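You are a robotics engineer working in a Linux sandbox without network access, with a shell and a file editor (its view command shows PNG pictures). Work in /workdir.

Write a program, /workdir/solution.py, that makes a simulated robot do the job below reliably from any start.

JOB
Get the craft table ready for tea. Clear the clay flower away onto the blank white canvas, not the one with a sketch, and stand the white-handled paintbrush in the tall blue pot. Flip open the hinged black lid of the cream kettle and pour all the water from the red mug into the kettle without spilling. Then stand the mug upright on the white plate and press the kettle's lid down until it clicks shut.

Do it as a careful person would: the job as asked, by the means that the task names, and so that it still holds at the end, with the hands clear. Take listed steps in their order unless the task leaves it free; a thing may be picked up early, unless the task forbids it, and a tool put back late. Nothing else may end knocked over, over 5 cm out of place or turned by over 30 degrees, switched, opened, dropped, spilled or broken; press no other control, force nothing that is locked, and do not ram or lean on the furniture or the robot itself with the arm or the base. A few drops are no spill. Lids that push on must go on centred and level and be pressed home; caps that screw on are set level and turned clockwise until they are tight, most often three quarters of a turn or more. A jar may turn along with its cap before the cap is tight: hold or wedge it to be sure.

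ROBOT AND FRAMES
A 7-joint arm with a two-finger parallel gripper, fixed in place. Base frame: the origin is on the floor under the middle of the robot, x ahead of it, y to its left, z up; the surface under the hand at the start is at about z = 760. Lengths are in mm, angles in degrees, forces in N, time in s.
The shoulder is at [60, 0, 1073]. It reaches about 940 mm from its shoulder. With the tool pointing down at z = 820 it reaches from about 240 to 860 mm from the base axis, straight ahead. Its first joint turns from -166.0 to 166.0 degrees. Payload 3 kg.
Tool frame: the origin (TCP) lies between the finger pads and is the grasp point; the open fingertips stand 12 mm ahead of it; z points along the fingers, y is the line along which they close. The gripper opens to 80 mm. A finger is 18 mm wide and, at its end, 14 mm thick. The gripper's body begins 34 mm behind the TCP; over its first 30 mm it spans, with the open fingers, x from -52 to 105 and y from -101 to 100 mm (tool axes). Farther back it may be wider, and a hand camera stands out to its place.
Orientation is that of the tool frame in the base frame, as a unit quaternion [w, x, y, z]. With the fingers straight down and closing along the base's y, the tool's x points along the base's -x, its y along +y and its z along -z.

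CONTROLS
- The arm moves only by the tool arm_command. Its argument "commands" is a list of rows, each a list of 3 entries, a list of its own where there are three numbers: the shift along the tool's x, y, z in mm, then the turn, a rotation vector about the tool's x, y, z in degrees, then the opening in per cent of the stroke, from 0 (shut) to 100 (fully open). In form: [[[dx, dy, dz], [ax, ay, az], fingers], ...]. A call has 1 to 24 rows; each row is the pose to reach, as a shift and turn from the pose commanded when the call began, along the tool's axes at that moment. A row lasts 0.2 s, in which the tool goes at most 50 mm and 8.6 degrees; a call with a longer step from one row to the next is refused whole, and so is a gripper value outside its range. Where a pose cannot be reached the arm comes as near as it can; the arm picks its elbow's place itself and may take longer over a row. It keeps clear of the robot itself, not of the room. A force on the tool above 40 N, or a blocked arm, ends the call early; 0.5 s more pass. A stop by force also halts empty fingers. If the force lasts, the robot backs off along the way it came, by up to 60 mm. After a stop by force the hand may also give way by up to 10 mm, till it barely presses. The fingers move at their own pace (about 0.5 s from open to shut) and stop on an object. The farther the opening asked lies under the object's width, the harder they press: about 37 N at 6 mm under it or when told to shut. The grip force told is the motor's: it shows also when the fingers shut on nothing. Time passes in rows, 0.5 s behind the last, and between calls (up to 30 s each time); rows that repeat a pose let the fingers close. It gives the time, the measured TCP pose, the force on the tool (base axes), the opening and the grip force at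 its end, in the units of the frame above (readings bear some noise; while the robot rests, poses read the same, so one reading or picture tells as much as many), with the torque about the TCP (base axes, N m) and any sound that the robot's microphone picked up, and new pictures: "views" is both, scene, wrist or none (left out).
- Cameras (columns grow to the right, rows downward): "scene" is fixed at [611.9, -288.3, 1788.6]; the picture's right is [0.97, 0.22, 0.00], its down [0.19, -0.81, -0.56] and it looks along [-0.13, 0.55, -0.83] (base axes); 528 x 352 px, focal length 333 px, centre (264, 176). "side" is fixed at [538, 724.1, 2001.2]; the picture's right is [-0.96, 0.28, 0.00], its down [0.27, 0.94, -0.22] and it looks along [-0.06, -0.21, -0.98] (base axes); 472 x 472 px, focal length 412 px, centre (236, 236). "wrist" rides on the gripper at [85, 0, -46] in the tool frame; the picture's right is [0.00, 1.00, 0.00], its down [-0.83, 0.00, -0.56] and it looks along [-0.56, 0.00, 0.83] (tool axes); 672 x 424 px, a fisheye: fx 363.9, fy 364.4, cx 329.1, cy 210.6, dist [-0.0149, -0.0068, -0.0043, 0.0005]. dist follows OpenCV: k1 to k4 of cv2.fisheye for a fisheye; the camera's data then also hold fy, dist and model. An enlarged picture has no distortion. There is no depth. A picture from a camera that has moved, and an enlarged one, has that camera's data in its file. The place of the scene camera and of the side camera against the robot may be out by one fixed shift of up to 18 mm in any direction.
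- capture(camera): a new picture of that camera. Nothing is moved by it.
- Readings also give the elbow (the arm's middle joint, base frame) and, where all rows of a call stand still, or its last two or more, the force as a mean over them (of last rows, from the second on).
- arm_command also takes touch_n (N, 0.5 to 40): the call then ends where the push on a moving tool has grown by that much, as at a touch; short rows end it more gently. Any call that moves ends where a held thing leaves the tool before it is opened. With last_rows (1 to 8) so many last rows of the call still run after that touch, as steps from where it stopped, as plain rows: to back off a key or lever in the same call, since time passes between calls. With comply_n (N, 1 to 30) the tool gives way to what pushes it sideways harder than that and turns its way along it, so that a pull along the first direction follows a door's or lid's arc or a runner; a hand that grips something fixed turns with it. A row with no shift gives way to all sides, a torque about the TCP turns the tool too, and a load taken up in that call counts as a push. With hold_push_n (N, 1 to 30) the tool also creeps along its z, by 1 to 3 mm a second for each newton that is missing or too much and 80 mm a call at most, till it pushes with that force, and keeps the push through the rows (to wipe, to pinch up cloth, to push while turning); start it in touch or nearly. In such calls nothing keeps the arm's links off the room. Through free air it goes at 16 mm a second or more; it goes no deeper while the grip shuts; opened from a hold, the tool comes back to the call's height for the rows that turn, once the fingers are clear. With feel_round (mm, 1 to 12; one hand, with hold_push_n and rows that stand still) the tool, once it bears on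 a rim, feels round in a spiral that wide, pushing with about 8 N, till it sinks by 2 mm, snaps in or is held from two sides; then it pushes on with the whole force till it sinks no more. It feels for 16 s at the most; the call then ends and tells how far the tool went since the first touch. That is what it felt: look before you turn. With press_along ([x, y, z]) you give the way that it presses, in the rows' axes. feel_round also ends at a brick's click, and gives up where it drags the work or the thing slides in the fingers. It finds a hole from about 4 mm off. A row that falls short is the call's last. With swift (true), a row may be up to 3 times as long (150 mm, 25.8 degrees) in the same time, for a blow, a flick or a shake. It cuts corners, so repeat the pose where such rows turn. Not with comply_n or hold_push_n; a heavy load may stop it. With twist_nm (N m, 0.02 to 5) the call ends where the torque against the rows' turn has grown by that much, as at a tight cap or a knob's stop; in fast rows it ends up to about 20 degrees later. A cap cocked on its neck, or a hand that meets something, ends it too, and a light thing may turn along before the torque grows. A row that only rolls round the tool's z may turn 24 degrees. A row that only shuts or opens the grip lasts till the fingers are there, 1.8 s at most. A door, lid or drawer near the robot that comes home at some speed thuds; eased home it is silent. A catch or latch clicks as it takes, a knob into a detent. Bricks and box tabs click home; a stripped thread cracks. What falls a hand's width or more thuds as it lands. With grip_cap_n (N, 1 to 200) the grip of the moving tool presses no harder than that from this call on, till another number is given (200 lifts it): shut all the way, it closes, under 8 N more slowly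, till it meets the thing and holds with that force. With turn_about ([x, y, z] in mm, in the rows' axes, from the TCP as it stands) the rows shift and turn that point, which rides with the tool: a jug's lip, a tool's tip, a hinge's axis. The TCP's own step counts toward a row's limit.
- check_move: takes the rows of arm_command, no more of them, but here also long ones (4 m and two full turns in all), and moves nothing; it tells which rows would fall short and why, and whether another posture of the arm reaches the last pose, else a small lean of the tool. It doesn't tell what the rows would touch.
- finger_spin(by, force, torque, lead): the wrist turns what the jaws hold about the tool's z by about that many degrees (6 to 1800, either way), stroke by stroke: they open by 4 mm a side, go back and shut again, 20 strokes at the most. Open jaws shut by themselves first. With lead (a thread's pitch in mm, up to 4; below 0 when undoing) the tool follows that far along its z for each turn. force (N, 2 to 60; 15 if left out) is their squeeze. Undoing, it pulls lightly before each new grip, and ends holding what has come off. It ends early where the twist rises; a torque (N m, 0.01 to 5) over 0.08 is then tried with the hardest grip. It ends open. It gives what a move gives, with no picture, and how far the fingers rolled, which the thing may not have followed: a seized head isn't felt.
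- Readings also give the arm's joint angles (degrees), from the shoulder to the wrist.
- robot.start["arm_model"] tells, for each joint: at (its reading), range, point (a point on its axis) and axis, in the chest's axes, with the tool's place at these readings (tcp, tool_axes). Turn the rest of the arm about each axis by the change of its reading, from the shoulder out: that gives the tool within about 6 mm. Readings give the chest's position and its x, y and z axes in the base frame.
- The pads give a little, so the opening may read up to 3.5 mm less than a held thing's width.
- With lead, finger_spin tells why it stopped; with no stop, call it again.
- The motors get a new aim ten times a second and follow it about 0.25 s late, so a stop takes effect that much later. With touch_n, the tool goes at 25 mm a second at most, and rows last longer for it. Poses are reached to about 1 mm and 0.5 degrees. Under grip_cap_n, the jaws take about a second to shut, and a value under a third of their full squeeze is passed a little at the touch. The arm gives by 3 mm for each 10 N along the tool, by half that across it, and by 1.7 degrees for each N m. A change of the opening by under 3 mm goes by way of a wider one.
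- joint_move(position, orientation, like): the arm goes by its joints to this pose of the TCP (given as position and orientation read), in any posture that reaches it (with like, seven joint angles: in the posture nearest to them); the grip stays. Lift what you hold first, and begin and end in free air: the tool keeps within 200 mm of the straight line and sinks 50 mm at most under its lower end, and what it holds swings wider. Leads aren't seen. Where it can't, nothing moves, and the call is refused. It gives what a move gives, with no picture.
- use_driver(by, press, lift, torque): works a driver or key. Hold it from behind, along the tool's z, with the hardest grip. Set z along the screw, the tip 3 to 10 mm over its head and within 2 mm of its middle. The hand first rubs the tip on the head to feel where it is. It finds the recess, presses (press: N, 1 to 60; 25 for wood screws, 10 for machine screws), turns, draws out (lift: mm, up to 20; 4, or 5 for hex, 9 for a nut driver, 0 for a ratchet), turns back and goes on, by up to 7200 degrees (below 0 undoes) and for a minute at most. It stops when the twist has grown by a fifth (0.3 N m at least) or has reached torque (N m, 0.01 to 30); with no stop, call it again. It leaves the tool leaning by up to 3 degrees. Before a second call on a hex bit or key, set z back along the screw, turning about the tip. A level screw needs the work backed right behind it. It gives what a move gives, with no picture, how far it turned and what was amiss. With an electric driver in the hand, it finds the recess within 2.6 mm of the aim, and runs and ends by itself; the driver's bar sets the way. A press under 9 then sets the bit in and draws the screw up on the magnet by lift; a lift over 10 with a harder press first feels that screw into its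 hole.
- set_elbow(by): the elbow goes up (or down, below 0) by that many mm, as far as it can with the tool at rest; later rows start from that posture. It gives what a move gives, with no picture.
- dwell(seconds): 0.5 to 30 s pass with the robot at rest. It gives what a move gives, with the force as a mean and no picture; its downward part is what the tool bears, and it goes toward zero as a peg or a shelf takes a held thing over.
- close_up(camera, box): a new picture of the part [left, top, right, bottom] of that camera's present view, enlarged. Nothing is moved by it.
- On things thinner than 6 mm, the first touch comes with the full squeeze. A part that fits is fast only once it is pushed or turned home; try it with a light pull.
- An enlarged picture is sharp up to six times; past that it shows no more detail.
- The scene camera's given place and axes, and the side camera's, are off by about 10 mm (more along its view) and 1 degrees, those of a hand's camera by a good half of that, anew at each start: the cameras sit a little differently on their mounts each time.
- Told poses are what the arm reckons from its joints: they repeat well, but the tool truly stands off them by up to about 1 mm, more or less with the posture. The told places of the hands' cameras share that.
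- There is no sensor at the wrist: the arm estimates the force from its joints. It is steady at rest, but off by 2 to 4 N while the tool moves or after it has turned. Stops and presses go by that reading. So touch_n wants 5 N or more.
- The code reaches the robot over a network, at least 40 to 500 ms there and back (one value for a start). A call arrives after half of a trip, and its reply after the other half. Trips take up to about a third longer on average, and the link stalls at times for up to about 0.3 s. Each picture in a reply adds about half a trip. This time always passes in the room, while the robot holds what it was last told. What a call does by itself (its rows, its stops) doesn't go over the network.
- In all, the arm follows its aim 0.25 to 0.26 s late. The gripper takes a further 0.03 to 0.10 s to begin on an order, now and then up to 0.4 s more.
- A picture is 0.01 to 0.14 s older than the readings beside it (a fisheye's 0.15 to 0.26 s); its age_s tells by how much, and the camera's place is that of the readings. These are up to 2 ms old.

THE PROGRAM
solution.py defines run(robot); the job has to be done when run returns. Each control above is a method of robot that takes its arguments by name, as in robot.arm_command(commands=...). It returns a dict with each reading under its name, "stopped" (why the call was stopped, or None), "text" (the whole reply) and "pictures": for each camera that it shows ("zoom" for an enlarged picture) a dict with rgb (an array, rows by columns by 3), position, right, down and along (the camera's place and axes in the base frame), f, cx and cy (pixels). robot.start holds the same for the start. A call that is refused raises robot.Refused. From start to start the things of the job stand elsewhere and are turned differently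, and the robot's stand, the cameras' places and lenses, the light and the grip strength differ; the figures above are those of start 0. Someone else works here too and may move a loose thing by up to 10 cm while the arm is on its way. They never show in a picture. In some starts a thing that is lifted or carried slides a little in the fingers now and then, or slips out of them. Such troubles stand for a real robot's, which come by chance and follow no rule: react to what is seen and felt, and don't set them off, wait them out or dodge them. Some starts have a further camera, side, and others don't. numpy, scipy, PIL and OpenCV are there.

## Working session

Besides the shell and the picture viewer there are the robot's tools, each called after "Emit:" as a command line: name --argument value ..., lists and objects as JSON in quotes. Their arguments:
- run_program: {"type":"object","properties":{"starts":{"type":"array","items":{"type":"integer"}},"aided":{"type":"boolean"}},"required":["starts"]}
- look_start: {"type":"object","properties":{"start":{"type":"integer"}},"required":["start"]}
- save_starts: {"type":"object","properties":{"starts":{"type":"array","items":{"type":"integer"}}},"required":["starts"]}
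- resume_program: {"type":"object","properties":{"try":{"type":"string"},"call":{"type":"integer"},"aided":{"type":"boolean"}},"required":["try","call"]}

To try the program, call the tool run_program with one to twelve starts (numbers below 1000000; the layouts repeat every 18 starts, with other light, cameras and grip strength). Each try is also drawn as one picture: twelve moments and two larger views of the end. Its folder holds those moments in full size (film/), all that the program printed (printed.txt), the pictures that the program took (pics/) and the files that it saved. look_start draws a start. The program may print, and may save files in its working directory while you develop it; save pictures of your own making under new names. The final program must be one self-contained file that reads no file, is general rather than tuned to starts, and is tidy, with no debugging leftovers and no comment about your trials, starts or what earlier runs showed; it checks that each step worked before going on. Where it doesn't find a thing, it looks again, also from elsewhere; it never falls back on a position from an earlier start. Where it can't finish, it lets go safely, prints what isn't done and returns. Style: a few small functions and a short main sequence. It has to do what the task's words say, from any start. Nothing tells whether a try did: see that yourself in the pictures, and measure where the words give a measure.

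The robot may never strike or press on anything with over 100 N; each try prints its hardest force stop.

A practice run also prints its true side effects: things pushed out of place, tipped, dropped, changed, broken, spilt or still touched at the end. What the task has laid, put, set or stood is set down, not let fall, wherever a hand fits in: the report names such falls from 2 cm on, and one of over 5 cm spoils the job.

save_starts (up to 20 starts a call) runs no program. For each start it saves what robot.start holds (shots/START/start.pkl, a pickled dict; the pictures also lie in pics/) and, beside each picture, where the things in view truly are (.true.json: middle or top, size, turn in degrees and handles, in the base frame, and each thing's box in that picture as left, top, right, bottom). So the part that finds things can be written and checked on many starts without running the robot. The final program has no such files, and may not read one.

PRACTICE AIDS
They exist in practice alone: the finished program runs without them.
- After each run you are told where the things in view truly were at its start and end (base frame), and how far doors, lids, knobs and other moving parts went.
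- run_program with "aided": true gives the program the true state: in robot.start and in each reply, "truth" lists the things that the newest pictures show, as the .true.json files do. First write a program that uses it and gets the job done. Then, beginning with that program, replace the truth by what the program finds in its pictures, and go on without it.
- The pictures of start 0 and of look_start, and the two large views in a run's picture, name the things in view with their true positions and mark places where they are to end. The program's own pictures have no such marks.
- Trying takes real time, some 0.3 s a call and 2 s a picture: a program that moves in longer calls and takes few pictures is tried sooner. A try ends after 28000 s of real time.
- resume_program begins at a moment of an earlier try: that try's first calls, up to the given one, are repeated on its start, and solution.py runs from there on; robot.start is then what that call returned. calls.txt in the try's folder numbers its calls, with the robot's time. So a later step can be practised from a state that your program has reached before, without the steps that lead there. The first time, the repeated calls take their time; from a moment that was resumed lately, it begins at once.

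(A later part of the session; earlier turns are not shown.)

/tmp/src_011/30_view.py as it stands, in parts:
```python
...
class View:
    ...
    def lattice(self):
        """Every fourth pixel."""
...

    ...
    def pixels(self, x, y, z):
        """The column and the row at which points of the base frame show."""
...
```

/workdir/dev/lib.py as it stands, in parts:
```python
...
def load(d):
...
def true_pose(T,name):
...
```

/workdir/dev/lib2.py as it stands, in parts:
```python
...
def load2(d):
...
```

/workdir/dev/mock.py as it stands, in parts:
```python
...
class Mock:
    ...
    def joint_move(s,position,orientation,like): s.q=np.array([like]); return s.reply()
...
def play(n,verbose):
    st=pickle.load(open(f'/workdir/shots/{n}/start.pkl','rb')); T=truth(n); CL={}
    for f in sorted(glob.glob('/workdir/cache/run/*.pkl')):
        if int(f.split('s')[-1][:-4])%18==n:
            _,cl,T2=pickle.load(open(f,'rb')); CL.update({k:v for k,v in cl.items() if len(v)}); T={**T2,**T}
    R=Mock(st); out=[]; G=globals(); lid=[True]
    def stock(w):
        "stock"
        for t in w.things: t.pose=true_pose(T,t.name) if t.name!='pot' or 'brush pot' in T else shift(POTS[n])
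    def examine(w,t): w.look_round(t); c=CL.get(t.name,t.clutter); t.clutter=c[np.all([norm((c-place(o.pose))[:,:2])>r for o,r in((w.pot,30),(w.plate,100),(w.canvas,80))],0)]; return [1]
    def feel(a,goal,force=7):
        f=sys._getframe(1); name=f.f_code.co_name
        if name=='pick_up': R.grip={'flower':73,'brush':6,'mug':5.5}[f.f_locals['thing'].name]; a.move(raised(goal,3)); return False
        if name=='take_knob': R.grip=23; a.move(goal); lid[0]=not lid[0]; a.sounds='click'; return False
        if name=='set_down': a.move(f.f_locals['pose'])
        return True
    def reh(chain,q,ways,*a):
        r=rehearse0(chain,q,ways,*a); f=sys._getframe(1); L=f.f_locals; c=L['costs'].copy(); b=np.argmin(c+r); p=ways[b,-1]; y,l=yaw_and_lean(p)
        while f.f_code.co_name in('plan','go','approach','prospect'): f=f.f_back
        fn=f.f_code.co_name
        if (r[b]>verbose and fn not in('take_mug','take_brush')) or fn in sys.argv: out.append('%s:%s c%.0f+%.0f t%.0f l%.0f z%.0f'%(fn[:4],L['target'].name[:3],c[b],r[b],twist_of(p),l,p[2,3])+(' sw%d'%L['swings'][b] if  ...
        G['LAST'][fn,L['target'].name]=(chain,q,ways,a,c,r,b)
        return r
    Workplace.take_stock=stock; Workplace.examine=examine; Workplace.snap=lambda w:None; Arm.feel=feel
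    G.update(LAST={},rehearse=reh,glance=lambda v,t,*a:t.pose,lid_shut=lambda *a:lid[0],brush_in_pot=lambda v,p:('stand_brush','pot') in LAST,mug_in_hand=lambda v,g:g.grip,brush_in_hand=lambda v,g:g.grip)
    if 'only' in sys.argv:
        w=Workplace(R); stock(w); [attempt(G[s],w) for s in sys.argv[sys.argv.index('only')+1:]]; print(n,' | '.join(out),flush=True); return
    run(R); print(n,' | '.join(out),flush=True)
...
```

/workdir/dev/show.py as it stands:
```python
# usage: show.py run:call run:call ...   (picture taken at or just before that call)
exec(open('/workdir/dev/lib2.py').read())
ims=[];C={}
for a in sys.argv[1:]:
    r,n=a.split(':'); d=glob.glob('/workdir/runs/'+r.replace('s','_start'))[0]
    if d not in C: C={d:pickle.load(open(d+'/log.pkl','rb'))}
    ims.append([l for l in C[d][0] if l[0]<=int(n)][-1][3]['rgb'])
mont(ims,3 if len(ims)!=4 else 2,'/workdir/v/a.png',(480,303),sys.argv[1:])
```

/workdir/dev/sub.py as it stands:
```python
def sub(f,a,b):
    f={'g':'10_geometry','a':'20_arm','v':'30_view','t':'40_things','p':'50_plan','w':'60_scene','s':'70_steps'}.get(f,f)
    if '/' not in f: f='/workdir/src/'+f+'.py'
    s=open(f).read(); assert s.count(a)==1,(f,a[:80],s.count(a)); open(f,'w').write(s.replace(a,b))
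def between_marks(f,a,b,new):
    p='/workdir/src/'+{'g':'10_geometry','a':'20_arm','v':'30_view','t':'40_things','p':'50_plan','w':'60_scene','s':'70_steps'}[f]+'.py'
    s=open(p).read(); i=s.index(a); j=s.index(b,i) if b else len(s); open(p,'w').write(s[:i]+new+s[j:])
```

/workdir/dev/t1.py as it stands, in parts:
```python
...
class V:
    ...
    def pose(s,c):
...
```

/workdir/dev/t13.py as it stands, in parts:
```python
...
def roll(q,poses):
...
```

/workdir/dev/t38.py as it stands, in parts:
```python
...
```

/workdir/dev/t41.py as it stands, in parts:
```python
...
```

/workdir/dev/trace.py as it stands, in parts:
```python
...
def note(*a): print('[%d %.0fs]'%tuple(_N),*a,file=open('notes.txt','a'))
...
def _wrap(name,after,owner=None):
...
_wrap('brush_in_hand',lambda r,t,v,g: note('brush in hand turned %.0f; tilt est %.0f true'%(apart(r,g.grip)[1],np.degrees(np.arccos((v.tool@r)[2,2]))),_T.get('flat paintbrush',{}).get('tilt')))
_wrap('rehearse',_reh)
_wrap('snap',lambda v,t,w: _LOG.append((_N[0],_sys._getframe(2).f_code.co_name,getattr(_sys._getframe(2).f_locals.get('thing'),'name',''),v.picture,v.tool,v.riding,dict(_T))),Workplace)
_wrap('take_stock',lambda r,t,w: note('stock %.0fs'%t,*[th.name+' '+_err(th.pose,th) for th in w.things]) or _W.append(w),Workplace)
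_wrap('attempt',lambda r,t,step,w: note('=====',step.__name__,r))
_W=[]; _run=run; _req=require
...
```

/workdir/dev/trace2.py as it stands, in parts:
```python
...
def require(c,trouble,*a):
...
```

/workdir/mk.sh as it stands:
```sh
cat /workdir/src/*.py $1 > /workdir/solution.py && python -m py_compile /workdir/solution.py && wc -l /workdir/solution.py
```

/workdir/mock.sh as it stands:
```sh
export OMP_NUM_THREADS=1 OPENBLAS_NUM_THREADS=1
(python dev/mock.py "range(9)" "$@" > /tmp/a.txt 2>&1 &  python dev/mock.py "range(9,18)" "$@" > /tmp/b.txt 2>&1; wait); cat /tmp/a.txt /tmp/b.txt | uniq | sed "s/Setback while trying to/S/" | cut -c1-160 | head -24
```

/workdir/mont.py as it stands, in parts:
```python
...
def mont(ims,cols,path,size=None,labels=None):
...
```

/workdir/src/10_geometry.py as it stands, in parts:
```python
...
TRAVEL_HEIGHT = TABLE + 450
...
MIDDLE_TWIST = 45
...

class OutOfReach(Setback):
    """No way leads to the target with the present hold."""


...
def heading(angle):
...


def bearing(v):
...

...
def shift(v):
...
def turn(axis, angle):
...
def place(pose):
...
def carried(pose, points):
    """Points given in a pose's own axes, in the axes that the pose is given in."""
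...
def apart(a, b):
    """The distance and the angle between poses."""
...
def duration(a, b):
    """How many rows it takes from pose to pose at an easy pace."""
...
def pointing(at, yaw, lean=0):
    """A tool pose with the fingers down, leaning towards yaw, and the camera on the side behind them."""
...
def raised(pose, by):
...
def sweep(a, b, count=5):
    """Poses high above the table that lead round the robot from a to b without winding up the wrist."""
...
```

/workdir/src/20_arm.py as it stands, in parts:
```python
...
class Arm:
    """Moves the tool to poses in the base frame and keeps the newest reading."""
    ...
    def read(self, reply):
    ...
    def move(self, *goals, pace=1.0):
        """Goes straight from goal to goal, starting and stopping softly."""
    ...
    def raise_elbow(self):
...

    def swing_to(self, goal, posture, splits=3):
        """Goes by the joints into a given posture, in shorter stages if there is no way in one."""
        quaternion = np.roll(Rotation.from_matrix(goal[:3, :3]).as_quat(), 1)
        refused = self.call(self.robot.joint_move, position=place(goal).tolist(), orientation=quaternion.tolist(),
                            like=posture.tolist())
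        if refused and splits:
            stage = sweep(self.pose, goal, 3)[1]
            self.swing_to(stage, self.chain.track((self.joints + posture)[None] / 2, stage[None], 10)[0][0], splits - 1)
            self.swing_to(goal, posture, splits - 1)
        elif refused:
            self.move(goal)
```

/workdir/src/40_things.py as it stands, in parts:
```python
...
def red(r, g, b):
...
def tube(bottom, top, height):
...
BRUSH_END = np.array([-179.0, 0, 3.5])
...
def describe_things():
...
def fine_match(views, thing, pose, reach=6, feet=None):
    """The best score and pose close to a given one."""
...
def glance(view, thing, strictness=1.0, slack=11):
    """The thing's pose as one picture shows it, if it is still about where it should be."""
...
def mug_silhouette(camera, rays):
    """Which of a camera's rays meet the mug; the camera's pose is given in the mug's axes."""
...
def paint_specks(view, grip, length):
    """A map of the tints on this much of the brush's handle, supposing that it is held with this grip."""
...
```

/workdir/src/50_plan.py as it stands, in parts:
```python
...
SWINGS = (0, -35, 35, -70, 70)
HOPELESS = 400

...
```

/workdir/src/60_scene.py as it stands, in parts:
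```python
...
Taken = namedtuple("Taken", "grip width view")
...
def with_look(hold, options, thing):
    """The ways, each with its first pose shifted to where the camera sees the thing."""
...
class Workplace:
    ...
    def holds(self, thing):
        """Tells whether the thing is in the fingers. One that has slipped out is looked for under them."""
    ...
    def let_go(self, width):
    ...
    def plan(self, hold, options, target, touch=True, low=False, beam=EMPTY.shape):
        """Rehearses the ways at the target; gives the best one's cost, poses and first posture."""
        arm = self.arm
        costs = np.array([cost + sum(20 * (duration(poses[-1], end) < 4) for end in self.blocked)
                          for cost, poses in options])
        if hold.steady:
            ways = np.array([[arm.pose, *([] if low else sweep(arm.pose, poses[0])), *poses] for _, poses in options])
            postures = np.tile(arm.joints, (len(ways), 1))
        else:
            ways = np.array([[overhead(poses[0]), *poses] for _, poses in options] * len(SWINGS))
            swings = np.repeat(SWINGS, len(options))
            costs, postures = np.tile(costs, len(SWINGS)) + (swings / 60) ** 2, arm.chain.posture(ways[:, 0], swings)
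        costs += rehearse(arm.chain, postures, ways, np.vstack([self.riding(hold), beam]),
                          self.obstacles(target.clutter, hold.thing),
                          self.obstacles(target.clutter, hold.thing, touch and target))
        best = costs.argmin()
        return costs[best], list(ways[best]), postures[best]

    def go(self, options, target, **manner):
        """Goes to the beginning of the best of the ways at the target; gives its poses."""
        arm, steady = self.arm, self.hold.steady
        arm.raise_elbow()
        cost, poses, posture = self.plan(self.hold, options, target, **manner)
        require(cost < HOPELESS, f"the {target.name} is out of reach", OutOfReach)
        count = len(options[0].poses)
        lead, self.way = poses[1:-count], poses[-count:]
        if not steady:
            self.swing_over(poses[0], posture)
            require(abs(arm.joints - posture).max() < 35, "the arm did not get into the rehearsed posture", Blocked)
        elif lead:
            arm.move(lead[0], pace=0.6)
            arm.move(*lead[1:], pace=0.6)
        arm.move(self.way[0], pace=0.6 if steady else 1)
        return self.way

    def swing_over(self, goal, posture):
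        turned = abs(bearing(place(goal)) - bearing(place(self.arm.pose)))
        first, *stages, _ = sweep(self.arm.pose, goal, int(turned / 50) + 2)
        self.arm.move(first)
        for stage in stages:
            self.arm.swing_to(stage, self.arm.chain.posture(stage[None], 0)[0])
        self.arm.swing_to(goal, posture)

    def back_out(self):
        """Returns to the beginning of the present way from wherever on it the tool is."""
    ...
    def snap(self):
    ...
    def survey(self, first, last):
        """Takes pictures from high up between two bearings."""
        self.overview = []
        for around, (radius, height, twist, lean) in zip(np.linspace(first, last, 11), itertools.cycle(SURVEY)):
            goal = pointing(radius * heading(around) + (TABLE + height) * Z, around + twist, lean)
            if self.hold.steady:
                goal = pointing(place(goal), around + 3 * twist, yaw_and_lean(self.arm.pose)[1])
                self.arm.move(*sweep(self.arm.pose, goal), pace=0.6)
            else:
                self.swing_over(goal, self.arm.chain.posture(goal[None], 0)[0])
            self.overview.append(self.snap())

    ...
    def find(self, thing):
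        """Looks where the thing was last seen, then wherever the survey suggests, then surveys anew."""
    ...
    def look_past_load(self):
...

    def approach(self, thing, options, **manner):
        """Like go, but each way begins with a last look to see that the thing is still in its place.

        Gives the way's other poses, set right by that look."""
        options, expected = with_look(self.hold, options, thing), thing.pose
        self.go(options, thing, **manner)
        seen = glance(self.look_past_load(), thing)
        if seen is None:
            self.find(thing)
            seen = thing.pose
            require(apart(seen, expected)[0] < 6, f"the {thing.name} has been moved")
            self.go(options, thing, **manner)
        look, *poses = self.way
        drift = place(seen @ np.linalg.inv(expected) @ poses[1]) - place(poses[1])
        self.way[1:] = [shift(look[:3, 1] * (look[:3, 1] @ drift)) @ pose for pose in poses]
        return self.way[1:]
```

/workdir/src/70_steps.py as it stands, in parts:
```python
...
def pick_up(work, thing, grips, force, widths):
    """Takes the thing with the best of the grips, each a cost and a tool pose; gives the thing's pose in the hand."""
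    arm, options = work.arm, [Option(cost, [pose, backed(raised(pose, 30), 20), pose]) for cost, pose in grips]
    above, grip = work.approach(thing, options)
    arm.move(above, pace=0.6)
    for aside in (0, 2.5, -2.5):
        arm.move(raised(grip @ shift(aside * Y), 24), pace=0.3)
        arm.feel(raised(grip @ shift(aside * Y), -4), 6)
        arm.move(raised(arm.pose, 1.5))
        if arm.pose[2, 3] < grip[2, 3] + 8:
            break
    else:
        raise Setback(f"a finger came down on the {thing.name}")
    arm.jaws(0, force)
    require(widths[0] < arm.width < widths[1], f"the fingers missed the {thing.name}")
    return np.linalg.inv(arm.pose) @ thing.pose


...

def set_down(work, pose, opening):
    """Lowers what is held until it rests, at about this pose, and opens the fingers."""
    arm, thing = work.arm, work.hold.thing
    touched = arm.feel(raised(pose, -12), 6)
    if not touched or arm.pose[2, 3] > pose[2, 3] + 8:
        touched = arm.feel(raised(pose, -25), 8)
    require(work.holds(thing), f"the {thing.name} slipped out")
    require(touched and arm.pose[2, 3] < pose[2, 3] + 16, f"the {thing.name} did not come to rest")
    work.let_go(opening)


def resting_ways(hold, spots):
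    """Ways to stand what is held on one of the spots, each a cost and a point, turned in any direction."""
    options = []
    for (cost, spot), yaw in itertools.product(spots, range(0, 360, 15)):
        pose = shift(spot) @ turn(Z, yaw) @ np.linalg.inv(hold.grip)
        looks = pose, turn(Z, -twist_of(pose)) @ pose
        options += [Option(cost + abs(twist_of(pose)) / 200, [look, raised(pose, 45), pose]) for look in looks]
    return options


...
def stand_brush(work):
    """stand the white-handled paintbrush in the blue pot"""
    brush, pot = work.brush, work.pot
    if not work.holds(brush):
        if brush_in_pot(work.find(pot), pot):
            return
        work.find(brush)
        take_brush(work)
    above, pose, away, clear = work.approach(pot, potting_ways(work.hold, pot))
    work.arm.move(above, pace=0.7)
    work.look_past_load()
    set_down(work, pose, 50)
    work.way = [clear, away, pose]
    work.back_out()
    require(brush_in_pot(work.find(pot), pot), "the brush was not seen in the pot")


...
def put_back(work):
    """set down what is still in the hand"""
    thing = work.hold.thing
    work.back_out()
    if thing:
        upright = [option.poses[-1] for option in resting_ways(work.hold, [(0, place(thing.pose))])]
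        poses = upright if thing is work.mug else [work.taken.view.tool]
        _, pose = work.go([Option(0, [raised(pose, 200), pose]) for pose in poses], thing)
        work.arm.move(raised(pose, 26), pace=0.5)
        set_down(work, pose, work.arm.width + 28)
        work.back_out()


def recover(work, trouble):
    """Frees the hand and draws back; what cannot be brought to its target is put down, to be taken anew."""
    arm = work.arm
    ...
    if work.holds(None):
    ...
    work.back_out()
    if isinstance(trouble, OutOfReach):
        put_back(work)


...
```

```bash
cd /workdir && cat > dev/j.py <<'E'
import pickle,numpy as np,sys
np.set_printoptions(precision=0,suppress=True,linewidth=200)
I=lambda v:' '.join('%d'%round(a) for a in v)
for n,name,k,o,h in pickle.load(open('runs/'+sys.argv[1].replace('s','_start')+'/joints.pkl','rb')):
    if int(sys.argv[2])<=n<=int(sys.argv[3]) and name!='dwell': print(n,name[:3],I(o['position']),'| q',I(o['joint angles']),'| el',I(o['elbow']),'| like '+I(k['like']) if 'like' in k else '')
E
python dev/j.py 020s64 145 215; python dev/j.py 020s78 285 310
```

```text
145 arm 595 148 1074 | q 14 14 1 98 0 89 2 | el 210 40 1361 
148 arm 569 194 1073 | q 17 12 3 100 1 88 6 | el 198 47 1365 
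151 arm 542 135 1097 | q 14 4 1 108 0 89 1 | el 158 27 1383 
154 arm 582 99 1082 | q 12 9 -1 102 -1 88 -3 | el 190 26 1372 
157 arm 582 99 1082 | q 12 9 -1 102 -1 88 -3 | el 190 26 1372 
158 set 582 99 1082 | q 12 9 -1 102 -1 88 -3 | el 190 26 1372 
159 arm 582 100 1210 | q 12 9 0 84 -1 107 -3 | el 189 26 1372 
160 joi 572 145 1211 | q -50 -20 60 110 10 74 -135 | el 69 100 1384 | like -55 -24 62 110 14 75 -138
161 arm 572 145 963 | q -89 -12 107 133 6 37 -128 | el 138 92 1377 
164 arm 554 159 831 | q -110 -28 134 136 30 22 -140 | el 186 168 1323 
167 arm 553 158 831 | q -111 -28 135 136 30 22 -141 | el 185 167 1324 
168 arm 556 157 805 | q -115 -32 140 134 33 20 -143 | el 202 178 1307 
169 arm 556 156 781 | q -119 -35 144 133 36 17 -145 | el 216 183 1294 
170 arm 556 156 782 | q -118 -35 144 133 36 17 -145 | el 215 183 1295 
171 arm 556 156 783 | q -119 -34 144 133 36 17 -146 | el 215 181 1296 
174 arm 553 159 830 | q -111 -28 135 136 30 22 -141 | el 186 168 1323 
175 arm 572 145 964 | q -88 -14 105 133 7 38 -129 | el 136 98 1375 
176 set 573 145 964 | q -98 -8 115 133 -2 38 -122 | el 145 69 1381 
177 arm 572 146 1210 | q -98 17 125 109 -24 78 -110 | el 120 -57 1389 
180 joi 589 104 1211 | q -86 17 108 102 -19 85 -74 | el 143 -64 1382 | like -90 15 110 102 -16 84 -76
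183 arm 596 83 1210 | q -91 17 108 102 -15 82 -56 | el 137 -68 1383 
185 arm 603 60 1210 | q -97 17 111 104 -13 78 -39 | el 128 -74 1384 
189 arm 608 37 1210 | q -106 19 117 108 -14 73 -19 | el 113 -83 1384 
191 arm 612 15 1210 | q -114 20 123 112 -17 66 2 | el 98 -86 1386 
194 arm 616 -8 1210 | q -121 18 128 114 -22 63 24 | el 89 -78 1389 
196 arm 620 -31 1210 | q -126 17 131 115 -27 62 46 | el 87 -68 1391 
197 arm 769 -11 1080 | q -132 -23 128 111 -16 20 49 | el 221 83 1345 
198 arm 922 9 952 | q -142 -70 122 77 -7 5 70 | el 348 140 1138 
199 arm 971 -22 884 | q -158 -86 124 46 -4 14 71 | el 381 56 1050 
200 arm 972 -22 885 | q -159 -86 124 45 -4 14 71 | el 381 52 1048 
201 arm 986 -30 988 | q -161 -78 129 44 -1 19 60 | el 383 45 1091 
202 arm 858 -43 1040 | q -150 -51 129 69 33 57 15 | el 332 85 1233 
203 set 858 -43 1040 | q -163 -42 153 71 10 53 25 | el 327 41 1257 
204 arm 619 -30 1210 | q -119 19 126 114 -31 64 48 | el 90 -83 1387 
209 arm 619 -33 1210 | q -118 20 126 114 -31 64 46 | el 89 -89 1386 
211 arm 619 -37 1211 | q -118 21 125 115 -31 63 43 | el 87 -94 1385 
214 arm 619 -40 1210 | q -118 22 124 115 -32 62 41 | el 85 -100 1383 
286 arm 355 19 1131 | q 10 -34 -4 140 -3 94 -3 | el -48 -23 1380 
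287 set 355 19 1131 | q 10 -34 -4 140 -3 94 -3 | el -48 -23 1380 
288 arm 379 20 1210 | q 9 -29 -4 125 -3 104 -4 | el -22 -19 1389 
289 joi 380 167 1210 | q 92 -29 -42 116 -28 115 -199 | el 120 -98 1379 | like 95 -31 -44 116 -29 116 -197
290 arm 381 167 992 | q 95 -21 -57 141 -31 82 -194 | el 135 -63 1385 
293 arm 386 62 890 | q 90 -16 -70 154 -43 62 -199 | el 137 -60 1384 
296 arm 386 62 890 | q 90 -16 -71 154 -43 62 -199 | el 138 -59 1385 
297 arm 383 52 867 | q 94 -11 -77 155 -42 56 -200 | el 143 -34 1387 
298 arm 383 52 839 | q 83 5 -64 157 -29 43 -208 | el 141 56 1384 
299 arm 383 52 840 | q 83 5 -64 157 -29 43 -208 | el 141 53 1385 
300 arm 383 52 840 | q 83 5 -64 156 -28 44 -209 | el 141 54 1385 
303 arm 386 62 890 | q 81 -12 -62 154 -40 59 -201 | el 128 -38 1390 
304 arm 380 166 994 | q 88 -18 -50 141 -28 80 -197 | el 121 -51 1390 
305 set 380 166 994 | q 74 -15 -37 142 -24 78 -201 | el 103 -29 1395 
306 set 380 166 994 | q 74 -15 -37 142 -25 78 -201 | el 103 -29 1395 
```

```bash
cd /workdir && export OMP_NUM_THREADS=1 OPENBLAS_NUM_THREADS=1; python - <<'E'
exec(open('dev/sub.py').read())
between_marks('a','    def swing_to(',None,'''    def joint_move(self, goal, posture):
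        quaternion = np.roll(Rotation.from_matrix(goal[:3, :3]).as_quat(), 1)
        return self.call(self.robot.joint_move, position=place(goal).tolist(), orientation=quaternion.tolist(),
                         like=(self.chain.posture(goal[None], 0)[0] if posture is None else posture).tolist())

    def swing_to(self, goal, posture=None):
        """Goes by the joints, if need be by way of a pose in which the upper arm is upright and free to turn."""
        if self.joint_move(goal, posture):
            around = bearing(place(self.pose))
            upright = pointing(620 * heading(around) + TRAVEL_HEIGHT * Z, around + MIDDLE_TWIST)
            self.move(*sweep(self.pose, upright))
            self.raise_elbow()
            if self.joint_move(upright, None) or self.joint_move(goal, posture):
                self.move(*sweep(self.pose, goal), goal)
''')
sub('w','self.arm.swing_to(stage, self.arm.chain.posture(stage[None], 0)[0])','self.arm.swing_to(stage)')
sub('w','def swing_over(self, goal, posture):','def swing_over(self, goal, posture=None):')
sub('w','self.swing_over(goal, self.arm.chain.posture(goal[None], 0)[0])','self.swing_over(goal)')
between_marks('w','    def go(self','    def swing_over','''    def go(self, options, target, **manner):
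        """Goes to the beginning of the best of the ways at the target; gives its poses."""
        arm, hold, self.way = self.arm, self.hold, []
        arm.raise_elbow()
        cost, poses, posture = self.plan(hold, options, target, **manner)
        if hold.steady and cost > AWKWARD:
            hold = hold._replace(steady=False)
            cost, poses, posture = self.plan(hold, options, target, **manner)
        require(cost < HOPELESS, f"the {target.name} is out of reach", OutOfReach)
        count = len(options[0].poses)
        lead, way = poses[1:-count], poses[-count:]
        if not hold.steady:
            self.swing_over(poses[0], posture)
            require(abs(arm.joints - posture).max() < 35, "the arm did not get into the rehearsed posture")
        elif lead:
            arm.move(lead[0], pace=0.6)
            arm.move(*lead[1:], pace=0.6)
        self.way = [arm.pose, *way]
        arm.move(way[0], pace=0.6 if self.hold.steady else 1)
        self.way = way
        return way

''')
sub('w','''        costs = np.array([cost + sum(20 * (duration(poses[-1], end) < 4) for end in self.blocked)
                          for cost, poses in options])''','''        costs = np.array([cost + sum(20 * (duration(poses[-1], end) < 4) for end in self.blocked)
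                          for cost, poses in options], float)''')
sub('p','HOPELESS = 400','AWKWARD, HOPELESS = 50, 400')
E
cat > dev/exp1.py <<'E'

def run(robot):
    np.set_printoptions(precision=0,suppress=True,linewidth=200)
    arm=Arm(robot); c=arm.call
    def call(f,**k):
        r=c(f,**k); print(list(k)[-1],r,arm.joints,place(arm.pose)); return r
    arm.call=call
    goal=pointing((620,-31,1210),bearing(np.array([620,-31.]))-28,20)
    p=arm.chain.posture(goal[None],-35)[0]
    arm.swing_to(goal,p); print(p)
E
sh mk.sh dev/exp1.py
```

```text
1339 /workdir/solution.py
```

Emit:
resume_program --try "018_start64" --call 167

```text
start 64: the program ran to its end; ended at 279 s after 5 calls; force stops 0; side effects: brush flat was dropped, not set down; picture: runs/021_start64/film.png
truly, at the start (base frame, mm): clay flower middle [699.0, 231.0, 789.0], turned -180.0 degrees; blank canvas middle [704.0, -94.0, 768.0], turned 7.0 degrees; flat paintbrush middle [569.0, 147.0, 772.0], turned 142.0 degrees; brush pot top [966.0, -21.0, 764.0], turned -172.0 degrees; kettle lid middle [317.0, 185.0, 959.0], turned to -0.0 degrees (shut 0.0, open 82.0); mug middle [462.0, -25.0, 807.0], turned 33.0 degrees; kettle middle [295.0, 203.0, 858.0], turned 141.0 degrees; side plate middle [305.0, 569.0, 770.0], turned 171.0 degrees
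truly, at the end (base frame, mm): clay flower middle [683.0, -102.0, 794.0], turned -150.0 degrees; blank canvas middle [704.0, -94.0, 768.0], turned 7.0 degrees; flat paintbrush middle [583.0, 134.0, 772.0], turned 142.0 degrees; brush pot top [966.0, -21.0, 764.0], turned -172.0 degrees; kettle lid middle [317.0, 185.0, 959.0], turned to -0.0 degrees (shut 0.0, open 82.0); mug middle [462.0, -25.0, 807.0], turned 33.0 degrees; kettle middle [295.0, 203.0, 858.0], turned 141.0 degrees; side plate middle [305.0, 569.0, 770.0], turned 171.0 degrees; dryer switch middle [864.0, -209.0, 993.0], turned to -10.0 degrees (shut -10.0, open 10.0); silver bottle flip lid middle [771.0, 220.0, 872.0], turned to -0.0 degrees (shut 0.0, open 150.0)
truly, parts that move: kettle lid turns from 0 (shut) to 82 (open) degrees: -0 at the start, -0 to -0 on the way, -0 at the end; silver bottle flip lid turns from 0 (shut) to 150 (open) degrees: -0 at the start, -0 to -0 on the way, -0 at the end; ivory bottle flip lid turns from 0 (shut) to 150 (open) degrees: -0 at the start, -0 to -0 on the way, -0 at the end; stone taupe bottle flip lid turns from 0 (shut) to 150 (open) degrees: -0 at the start, -0 to -0 on the way, -0 at the end; dryer switch turns from -10 (shut) to 10 (open) degrees: -10 at the start, -10 to -10 on the way, -10 at the end
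like it found no way there; nothing moved [ -95.   19.  122.  109.  -26.   78. -109.] [ 573.  144. 1210.]
commands None [-95.  -0. 110.  98.  -0.  82. -43.] [ 601.  151. 1210.]
by None [-95.  -0. 110.  98.  -0.  82. -43.] [ 601.  152. 1210.]
like None [-95.  -0. 110.  98.  -0.  82. -43.] [ 601.  152. 1210.]
like None [-36. -13.  32. 116.  -3.  57.  29.] [ 620.  -31. 1210.]
[-37. -13.  34. 116.  -2.  57.  28.]
```

```bash
cd /workdir && export OMP_NUM_THREADS=1 OPENBLAS_NUM_THREADS=1; cat > dev/t43.py <<'E'
exec(open('/workdir/dev/lib2.py').read())
ims=[];lab=[]
for r in sys.argv[1:]:
    L,st,cl=load2(r)
    for n,fn,th,v,T in L:
        if fn in('close','rest'): ims.append(v.rgb); lab.append('%s %s %d'%(fn,th,n))
mont(ims,4,'v/a.png',(336,212),lab)
E
python dev/t43.py runs/020_start75 runs/020_start88; grep -h "TRUTH flat" runs/020_start55/notes.txt | head -3
```

```text
[187 321s]    TRUTH flat paintbrush [909.0, 98.0, 856.0] -34.0 -> [921.0, 90.0, 845.0] -33.0 tilt 58 
```

View /workdir/v/a.png

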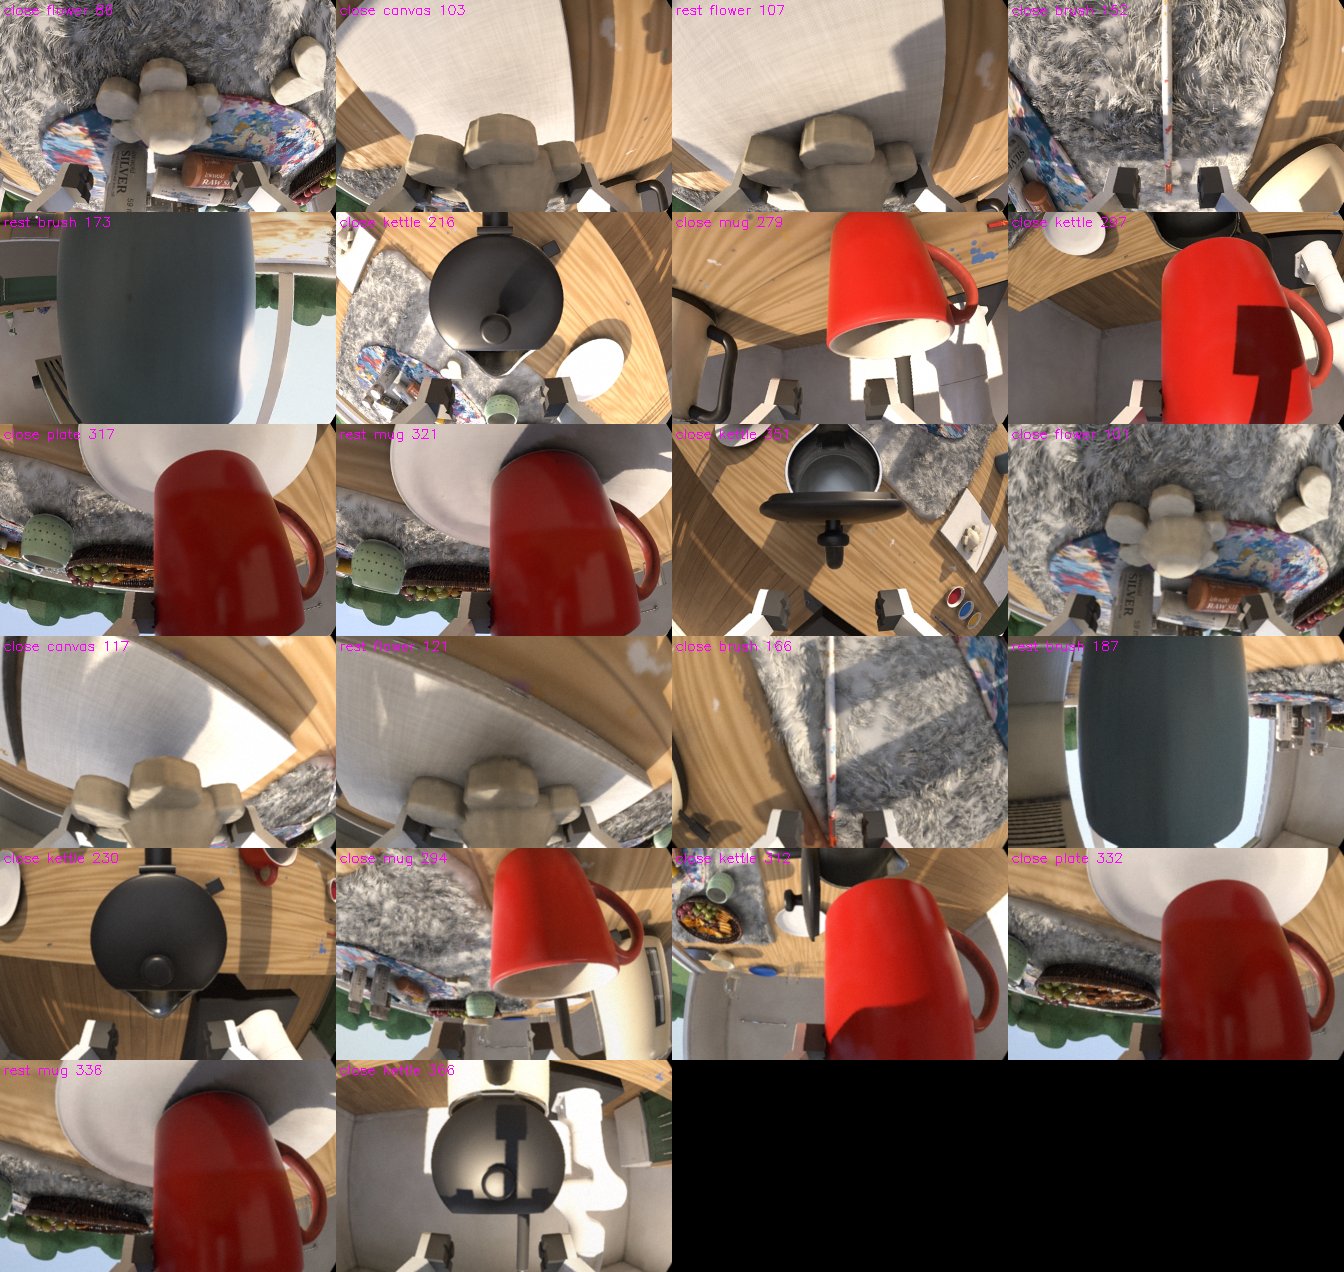

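```bash
cd /workdir && export OMP_NUM_THREADS=1 OPENBLAS_NUM_THREADS=1; cat > dev/t44.py <<'E'
exec(open('/workdir/dev/lib2.py').read())
TH={t.name:t for t in describe_things()}; rng=np.random.default_rng(0)
def shows(view,colour,points):
    r,g,b,s=cv2.split(cv2.remap(view.layers,*view.pixels(*points.T[:,None]),cv2.INTER_LINEAR))
    return (colour(r,g,b)*s).sum()/max(s.sum(),1)
def iou(v,pose):
    rays=v.rays(v.lattice()); red_=cv2.resize(red(*cv2.split(v.layers)[:3]),rays.shape[1::-1])>.5
    s=mug_silhouette(np.linalg.inv(pose)@v.pose,rays); return (s&red_).sum()/max(1,(s|red_).sum())
out={}
for r in sys.argv[1:]:
    L,st,cl=load2(r)
    for n,fn,th,v,T in L:
        if fn=='rest' and th=='brush': th='pot'
        elif fn!='close' or th=='kettle': continue
        t=TH[th]
        try: p=true_pose(T,th)
        except Exception: p=shift((*{'55':(903,101),'75':(901,86),'78':(924,96),'80':(938,25),'88':(829,-73),'64':(966,-21)}[r[-2:]],760))
        if th=='flower': p[2,3]=772
        F={'mug':[lambda p:shows(v,red,carried(p,tube(34,34,75))),lambda p:iou(v,p)],'pot':[lambda p:shows(v,blue,carried(p,tube(22,28,80)))]}.get(th,[lambda p:fine_match([v],t,p,reach=12)[0]/t.enough])
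        for i,f in enumerate(F):
            o=[f(shift(rng.uniform(30,90)*heading(a))@p) for a in np.arange(0,360,45.)]
            out.setdefault(th+str(i),[]).append('%.2f(%.2f/%.2f)'%(f(p),np.median(o),max(o)))
for k,v in out.items(): print(k,*v)
E
python dev/t44.py runs/020_start*
```

```text
flower0 1.29(0.18/0.37) 1.33(0.17/0.48) 0.84(0.18/0.31) 1.14(0.16/0.42) 1.32(0.16/0.37) 1.18(0.14/0.53)
canvas0 1.38(0.39/0.93) 1.29(0.27/1.24) 1.37(0.26/1.23) 1.27(0.28/0.69) 1.30(0.25/0.67) 0.93(0.29/0.68)
brush0 2.02(0.00/0.34) 2.66(0.00/0.71) 2.19(0.00/0.66) 2.78(0.00/0.75) 1.66(0.00/0.42) 2.40(0.00/0.01)
pot0 0.80(0.27/0.84) 0.00(0.00/0.00) 0.52(0.20/0.61) 0.60(0.22/0.54) 0.89(0.35/0.93) 0.74(0.17/0.77)
mug0 0.91(0.45/0.62) 0.96(0.58/0.81) 0.96(0.34/0.82) 0.98(0.54/0.91) 0.98(0.38/0.70)
mug1 0.91(0.17/0.31) 0.91(0.26/0.33) 0.88(0.22/0.40) 0.92(0.23/0.40) 0.90(0.24/0.50)
plate0 1.62(0.40/0.82) 1.77(0.30/0.43) 1.21(0.24/0.45) 1.72(0.23/0.41)
```

```bash
cd /workdir && export OMP_NUM_THREADS=1 OPENBLAS_NUM_THREADS=1; python - <<'E'
exec(open('dev/sub.py').read())
between_marks('t','def mug_in_hand(','def paint_specks','''def mug_overlap(view, poses):
    """For each pose, how well a mug there would coincide with what shows red, from 0 to 1."""
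    rays = view.rays(view.lattice())
    redness = cv2.resize(red(*cv2.split(view.layers)[:3]), rays.shape[1::-1])
    shapes = (mug_silhouette(np.linalg.inv(pose) @ view.pose, rays) for pose in poses)
    return [redness[shape].sum() / (np.maximum(redness, shape).sum() + 1) for shape in shapes]


def mug_in_hand(view, taken):
    """The mug's pose in the hand: turned and slid from how it was taken so that it covers what shows red."""
    grips = [turn(Y, angle) @ taken.grip @ shift(-slide * Z) for angle in range(-60, 41, 2) for slide in range(-3, 10, 3)]
    return grips[np.argmax(mug_overlap(view, view.tool @ grips))]


''')
between_marks('t','def brush_in_hand(',None,'''def speck_agreement(view, grips, taken):
    """For each grip, how well the handle's specks agree with those that showed when the brush was taken."""
    length = place(np.linalg.inv(taken.grip))[0] - BRUSH_END[0] - 8
    pattern = paint_specks(taken.view, taken.grip, length)[20:-20, 2:-2]
    return [cv2.matchTemplate(paint_specks(view, grip, length), pattern, cv2.TM_CCORR_NORMED).max() for grip in grips]


def brush_in_hand(view, taken):
    """The brush's pose in the hand: turned from how it was taken so that the specks on its handle agree."""
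    pivot = np.array([place(np.linalg.inv(taken.grip))[0], 0, BRUSH_END[2]])
    grips = [taken.grip @ shift(pivot) @ turn(-Y, angle) @ shift(-pivot) for angle in range(-20, 61)]
    return grips[np.argmax(speck_agreement(view, grips, taken))]
''')
E
cat > dev/t45.py <<'E'
exec(open('/workdir/dev/lib2.py').read())
for r in sys.argv[1:]:
    L,st,cl=load2(r); J=pickle.load(open(r+'/joints.pkl','rb')); out=[]
    for n,fn,th,v,T in L:
        h=[j[4] for j in J if j[0]>=n+(1 if fn=='lift' else -1)]; h=h and h[0]
        if h and h[0]=='brush':
            if fn=='lift': taken=Taken(h[1],6,v); continue
            g=brush_in_hand(v,taken)
            out.append('%s %.2f/%.2f@%.0f'%(fn[:4],speck_agreement(v,[h[1]],taken)[0],speck_agreement(v,[g],taken)[0],apart(g,taken.grip)[1]))
    print(r[5:8],r[-2:],*out,sep=' | ')
E
sh mk.sh; python dev/t45.py runs/020_start* runs/018_start{64,68,69,71,56}; python dev/t41.py runs/018_start{61,64,66,68,69,71}
```

```text
1337 /workdir/solution.py
020 | 55 | look 0.95/0.95@0 | look 0.94/0.94@0 | rest 0.06/0.18@43
020 | 64 | look 0.21/0.32@60 | look 0.39/0.39@60 | look 0.06/0.26@17 | look 0.20/0.35@60 | look 0.40/0.40@60 | look 0.18/0.23@19 | rest 0.17/0.92@0
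020 | 75 | look 0.65/0.75@3 | look 0.60/0.73@3 | rest 0.08/0.10@50
020 | 78 | look 0.96/0.96@0 | look 0.97/0.97@0 | rest 0.06/0.17@60
020 | 80 | look 0.92/0.92@0 | look 0.92/0.92@0 | rest 0.04/0.11@9
020 | 88 | look 0.71/0.71@1 | look 0.80/0.84@1 | rest 0.03/0.12@21
018 | 64 | look 0.60/0.93@6 | look 0.57/0.91@6 | look 0.60/0.94@6 | look 0.54/0.89@6 | look 0.61/0.93@6 | look 0.54/0.91@6
018 | 68 | look 0.89/0.90@1 | look 0.83/0.93@3
018 | 69 | look 0.78/0.78@0 | look 0.76/0.77@1
018 | 71 | look 0.88/0.93@1 | look 0.87/0.94@2
018 | 56 | look 0.92/0.92@0 | look 0.92/0.92@0
61 L-6(6/0) -4(4/1) -4(110/114) -6(6/1)
64 L-0(0/0) -6(6/4) -14(6/1) -14(108/110) -16(8/6) -18(0/4)
66 L-2(2/0) -4(4/1) -18(96/94) -20(2/2) -20(112/111) -22(4/4)
68 L-4(4/0) -2(2/3) -4(110/112) -10(10/8) -8(4/5)
69 L-2(2/0) -4(4/3) -4(110/111) -12(12/8) -12(0/4)
71 L-2(2/0) -2(2/2) -4(110/112) -10(10/8) -10(0/2)
```

```bash
cd /workdir && ls -t dev/*.py | head -14 | tr '\n' ' '; cat dev/t39.py 2>/dev/null || cat dev/t38.py; grep -h "brush in hand" runs/015*/notes.txt | awk '{print $7,$10,$12}' | tr '\n' '|'; grep -H "INHAND brush" runs/01[58]*/notes.txt | awk -F: '{c[$1]++; l[$1]=l[$1] " |" substr($2,index($2,"brush")+6,34)} END{for(k in c) if(c[k]>1) print substr(k,6,11),l[k]}' | sed -E 's/ +/ /g'
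```

```text
dev/t45.py dev/t44.py dev/t43.py dev/exp1.py dev/j.py dev/trace2.py dev/t42.py dev/t41.py dev/t40.py dev/t34.py dev/trace.py dev/mock.py dev/t38.py dev/t39.py exec(open('/workdir/dev/t38.py').read().split('same=')[0])
X_={d[0]:d for d in D}; rows=[]
for i,j in(('015_start44:168','015_start41:165'),('015_start51:166','015_start39:166'),('015_start48:154','015_start39:166')):
    _,v,g,a,p=X_[i]; _,w,h,b,q=X_[j]; pivot=np.array([q,0,3.5]); L=norm(pivot-BRUSH_END)-8; ref=paint_specks(w,h,L); pat=ref[20:-20,2:-2]
    f=lambda an: paint_specks(v,h@shift(pivot)@turn(-Y,an-b)@shift(-pivot),L)
    print(round(a),[int(100*cv2.matchTemplate(f(an),pat,cv2.TM_CCORR_NORMED).max()) for an in range(-9,52,3)])
    rows+=[ref.T,f(a).T,f(a+15).T,0*ref.T[:3]-1]
cv2.imwrite('v/a.png',cv2.resize(np.uint8(127+127*np.vstack([np.pad(r,((0,0),(0,440-r.shape[1]))) for r in rows])),None,fx=2.5,fy=2.5))
4  |6  |2  |4  |0  |0  |0  |2  |0  |2  |0  |0  |0  |0  |0  |12  |12  |0  |12  |10  |2  |2  |12  |0  |0  |13  |0  |2  |2  |4  |19  |2  |0  |018_start64 |[11.4 -0.7 14.5] tilt 1 z 818.0 w |[11.5 1.4 16.2] tilt 32 z 1022.0 
015_start53 |[32.6 0.4 21. ] tilt 0 z 819.0 w |[30.3 -0.4 28.3] tilt 10 z 943.0 w |[28.7 0.3 30.7] tilt 49 z 1171.0 |[26.8 0.2 33.2] tilt 52 z 1169.0 
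015_start51 |[28. 0.7 23.1] tilt 1 z 824.0 w |[28.5 0.6 25.8] tilt 39 z 1176.0 
015_start39 |[38. 0.4 9.6] tilt 0 z 821.0 w |[38. -0.2 13.5] tilt 86 z 970.0 w
015_start37 |[ 8.6 0.2 18.6] tilt 1 z 817.0 w |[ 7.5 -0.8 20.8] tilt 51 z 1019.0 
```

```bash
cd /workdir && export OMP_NUM_THREADS=1 OPENBLAS_NUM_THREADS=1; python - <<'E'
exec(open('dev/sub.py').read())
sub('t','''    grips = [taken.grip @ shift(pivot) @ turn(-Y, angle) @ shift(-pivot) for angle in range(-20, 61)]
''','''    grips = [taken.grip @ shift(pivot + slide * Z) @ turn(-Y, angle) @ shift(-pivot)
             for angle in range(-20, 51, 2) for slide in range(-6, 7, 2)]
''')
sub('t','turned from how it was taken so that the specks on its handle agree','turned and slid from how it was taken so that its specks agree')
E
sh mk.sh; time python dev/t45.py runs/020_start* runs/018_start{64,68,69,71,56,55,58,59,61,65,66,67}
```

```text
1338 /workdir/solution.py
020 | 55 | look 0.95/0.95@0 | look 0.94/0.94@0 | rest 0.06/0.18@42
020 | 64 | look 0.21/0.35@10 | look 0.39/0.35@50 | look 0.06/0.26@18 | look 0.20/0.35@10 | look 0.40/0.35@32 | look 0.18/0.24@20 | rest 0.17/0.94@2
020 | 75 | look 0.65/0.76@0 | look 0.60/0.76@0 | rest 0.08/0.11@2
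020 | 78 | look 0.96/0.96@0 | look 0.97/0.97@0 | rest 0.06/0.14@48
020 | 80 | look 0.92/0.92@0 | look 0.92/0.92@0 | rest 0.04/0.11@16
020 | 88 | look 0.71/0.71@0 | look 0.80/0.83@2 | rest 0.03/0.13@42
018 | 64 | look 0.60/0.95@4 | look 0.57/0.94@4 | look 0.60/0.96@4 | look 0.54/0.92@4 | look 0.61/0.94@4 | look 0.54/0.94@4
018 | 68 | look 0.89/0.89@0 | look 0.83/0.92@2
018 | 69 | look 0.78/0.78@0 | look 0.76/0.76@2
018 | 71 | look 0.88/0.93@2 | look 0.87/0.94@2
018 | 56 | look 0.92/0.92@0 | look 0.92/0.92@0
018 | 55 | look 0.96/0.96@0 | look 0.95/0.95@0
018 | 58 | look 0.97/0.97@2 | look 0.97/0.97@0
018 | 59 | look 0.61/0.61@0 | look 0.69/0.69@0
018 | 61 | look 0.91/0.91@2 | look 0.90/0.91@2
018 | 65 | look 0.82/0.82@2 | look 0.83/0.83@0
018 | 66 | look 0.70/0.71@2 | look 0.64/0.64@0
018 | 67 | look 0.82/0.96@2 | look 0.78/0.95@2
real	1m30.398s
user	1m28.343s
sys	0m1.889s
```

```bash
cd /workdir && export OMP_NUM_THREADS=1 OPENBLAS_NUM_THREADS=1; python dev/show.py 020s64:173 020s64:236 020s64:247 020s64:283
```

```text
(no output)
```

View /workdir/v/a.png

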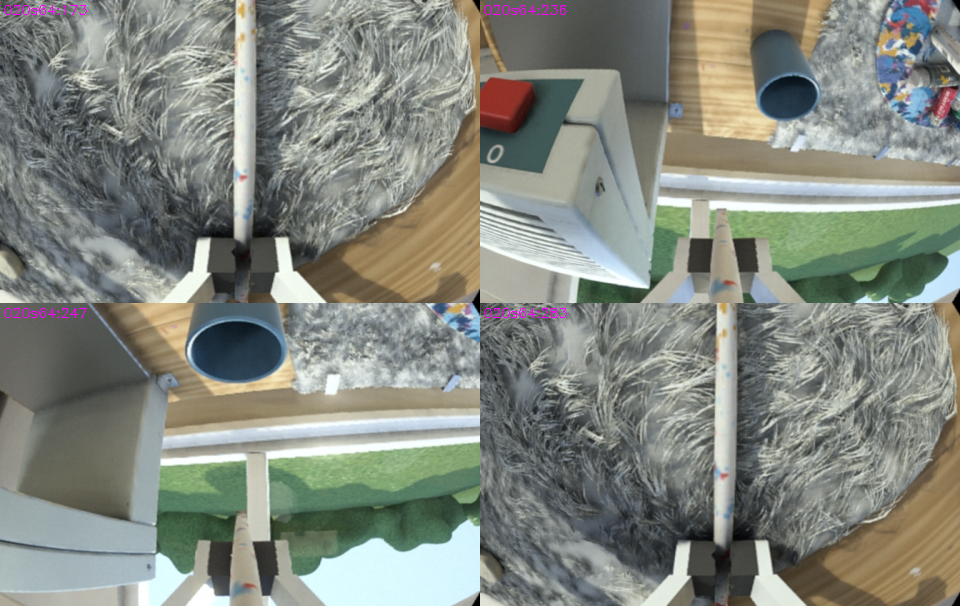

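```bash
cd /workdir && export OMP_NUM_THREADS=1 OPENBLAS_NUM_THREADS=1; python - <<'E'
exec(open('dev/sub.py').read())
between_marks('t','def brush_in_hand(',None,'''def brush_in_hand(view, taken):
    """The brush's pose in the hand: turned from how it was taken so that the specks on its handle agree."""
    pivot = np.array([place(np.linalg.inv(taken.grip))[0], 0, BRUSH_END[2]])
    grips = [taken.grip @ shift(pivot) @ turn(-Y, angle) @ shift(-pivot) for angle in range(-20, 61)]
    agreement = speck_agreement(view, grips, taken)
    require(max(agreement) > 0.3, "the brush has swung round in the fingers", BadHold)
    return grips[np.argmax(agreement)]
''')
sub('g','''class OutOfReach(Setback):
    """No way leads to the target with the present hold."""''','''class BadHold(Setback):
    """The target cannot be reached with the thing held as it is."""''')
sub('w','is out of reach", OutOfReach)','is out of reach", BadHold)')
sub('s','isinstance(trouble, OutOfReach)','isinstance(trouble, BadHold)')
between_marks('w','    def approach(',None,'''    def close_in(self, thing):
        """Goes on to just above the thing and tells whether it is still there; if not, draws back."""
        self.arm.move(self.way[1], pace=0.6)
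        view = self.snap()
        there = mug_overlap(view, [thing.pose])[0] > 0.7 if thing is self.mug else glance(view, thing, 0.6) is not None
        if not there:
            self.back_out()
        return there

    def approach(self, thing, options, **manner):
        """Like go, but each way begins with a last look to see that the thing is still in its place.

        Gives the way's other poses, set right by that look."""
        options, expected = with_look(self.hold, options, thing), thing.pose
        self.go(options, thing, **manner)
        seen = glance(self.look_past_load(), thing)
        stays_in_view = thing not in (self.pot, self.kettle)
        if seen is None or (stays_in_view and not self.close_in(thing)):
            self.find(thing)
            seen = thing.pose
            require(apart(seen, expected)[0] < 6, f"the {thing.name} has been moved")
            self.go(options, thing, **manner)
        look, *poses = self.way
        drift = place(seen @ np.linalg.inv(expected) @ poses[1]) - place(poses[1])
        self.way[1:] = [shift(look[:3, 1] * (look[:3, 1] @ drift)) @ pose for pose in poses]
        return self.way[1:]
''')
sub('s','''    above, grip = work.approach(thing, options)
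    arm.move(above, pace=0.6)
''','''    above, grip = work.approach(thing, options)
    arm.move(above, pace=0.6)
''')
between_marks('s','def set_down(','def resting_ways','''def lower(work, pose):
    """Lowers what is held until it rests, at about this pose."""
    arm, thing = work.arm, work.hold.thing
    touched = arm.feel(raised(pose, -12), 6)
    if not touched or arm.pose[2, 3] > pose[2, 3] + 8:
        touched = arm.feel(raised(pose, -25), 8)
    require(work.holds(thing), f"the {thing.name} slipped out")
    require(touched and arm.pose[2, 3] < pose[2, 3] + 16, f"the {thing.name} did not come to rest")


''')
sub('s','''    set_down(work, pose, opening)
''','''    lower(work, pose)
    work.let_go(opening)
''')
sub('s','''    set_down(work, pose, 50)
''','''    lower(work, pose)
    require(speck_agreement(work.snap(), [work.hold.grip], work.taken)[0] < 0.45, "the brush came down beside the pot")
    work.let_go(50)
''')
sub('s','''        work.arm.move(raised(pose, 26), pace=0.5)
        set_down(work, pose, work.arm.width + 28)
''','''        work.arm.move(raised(pose, 130), pace=0.5)
        work.arm.feel(raised(pose, -15), 10)
        work.let_go(work.arm.width + 28)
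''')
s=open('dev/mock.py').read()
s=s.replace("name=='set_down'","name=='lower'").replace("G.update(LAST={},","G.update(mug_overlap=lambda *a:[1],speck_agreement=lambda *a:[0],LAST={},")
open('dev/mock.py','w').write(s)
s=open('dev/trace.py').read()
s=s.replace("_wrap('rehearse',_reh)","_wrap('rehearse',_reh)\n_wrap('close_in',lambda r,t,w,th: r or note('NOTTHERE',th.name),Workplace)\n_wrap('mug_overlap',lambda r,t,*a: len(r)>1 or note('overlap %.2f'%r[0]))\n_wrap('speck_agreement',lambda r,t,*a: note('specks',len(r),'%.2f'%max(r)))")
open('dev/trace.py','w').write(s)
E
grep -n "set_down\|OutOfReach" src/*.py; sh mk.sh; sh mock.sh 14; sh mk.sh dev/trace.py
```

```text
1352 /workdir/solution.py
0 
1 
2 
3 
4 
5 
6 
7 pour:ket c4+18 t56 l-84 z1121 s-1
8 
9 
10 
11 
12 
13 pour:ket c4+23 t49 l-84 z1121 s+1
14 
15 
16 
17 
1434 /workdir/solution.py
```

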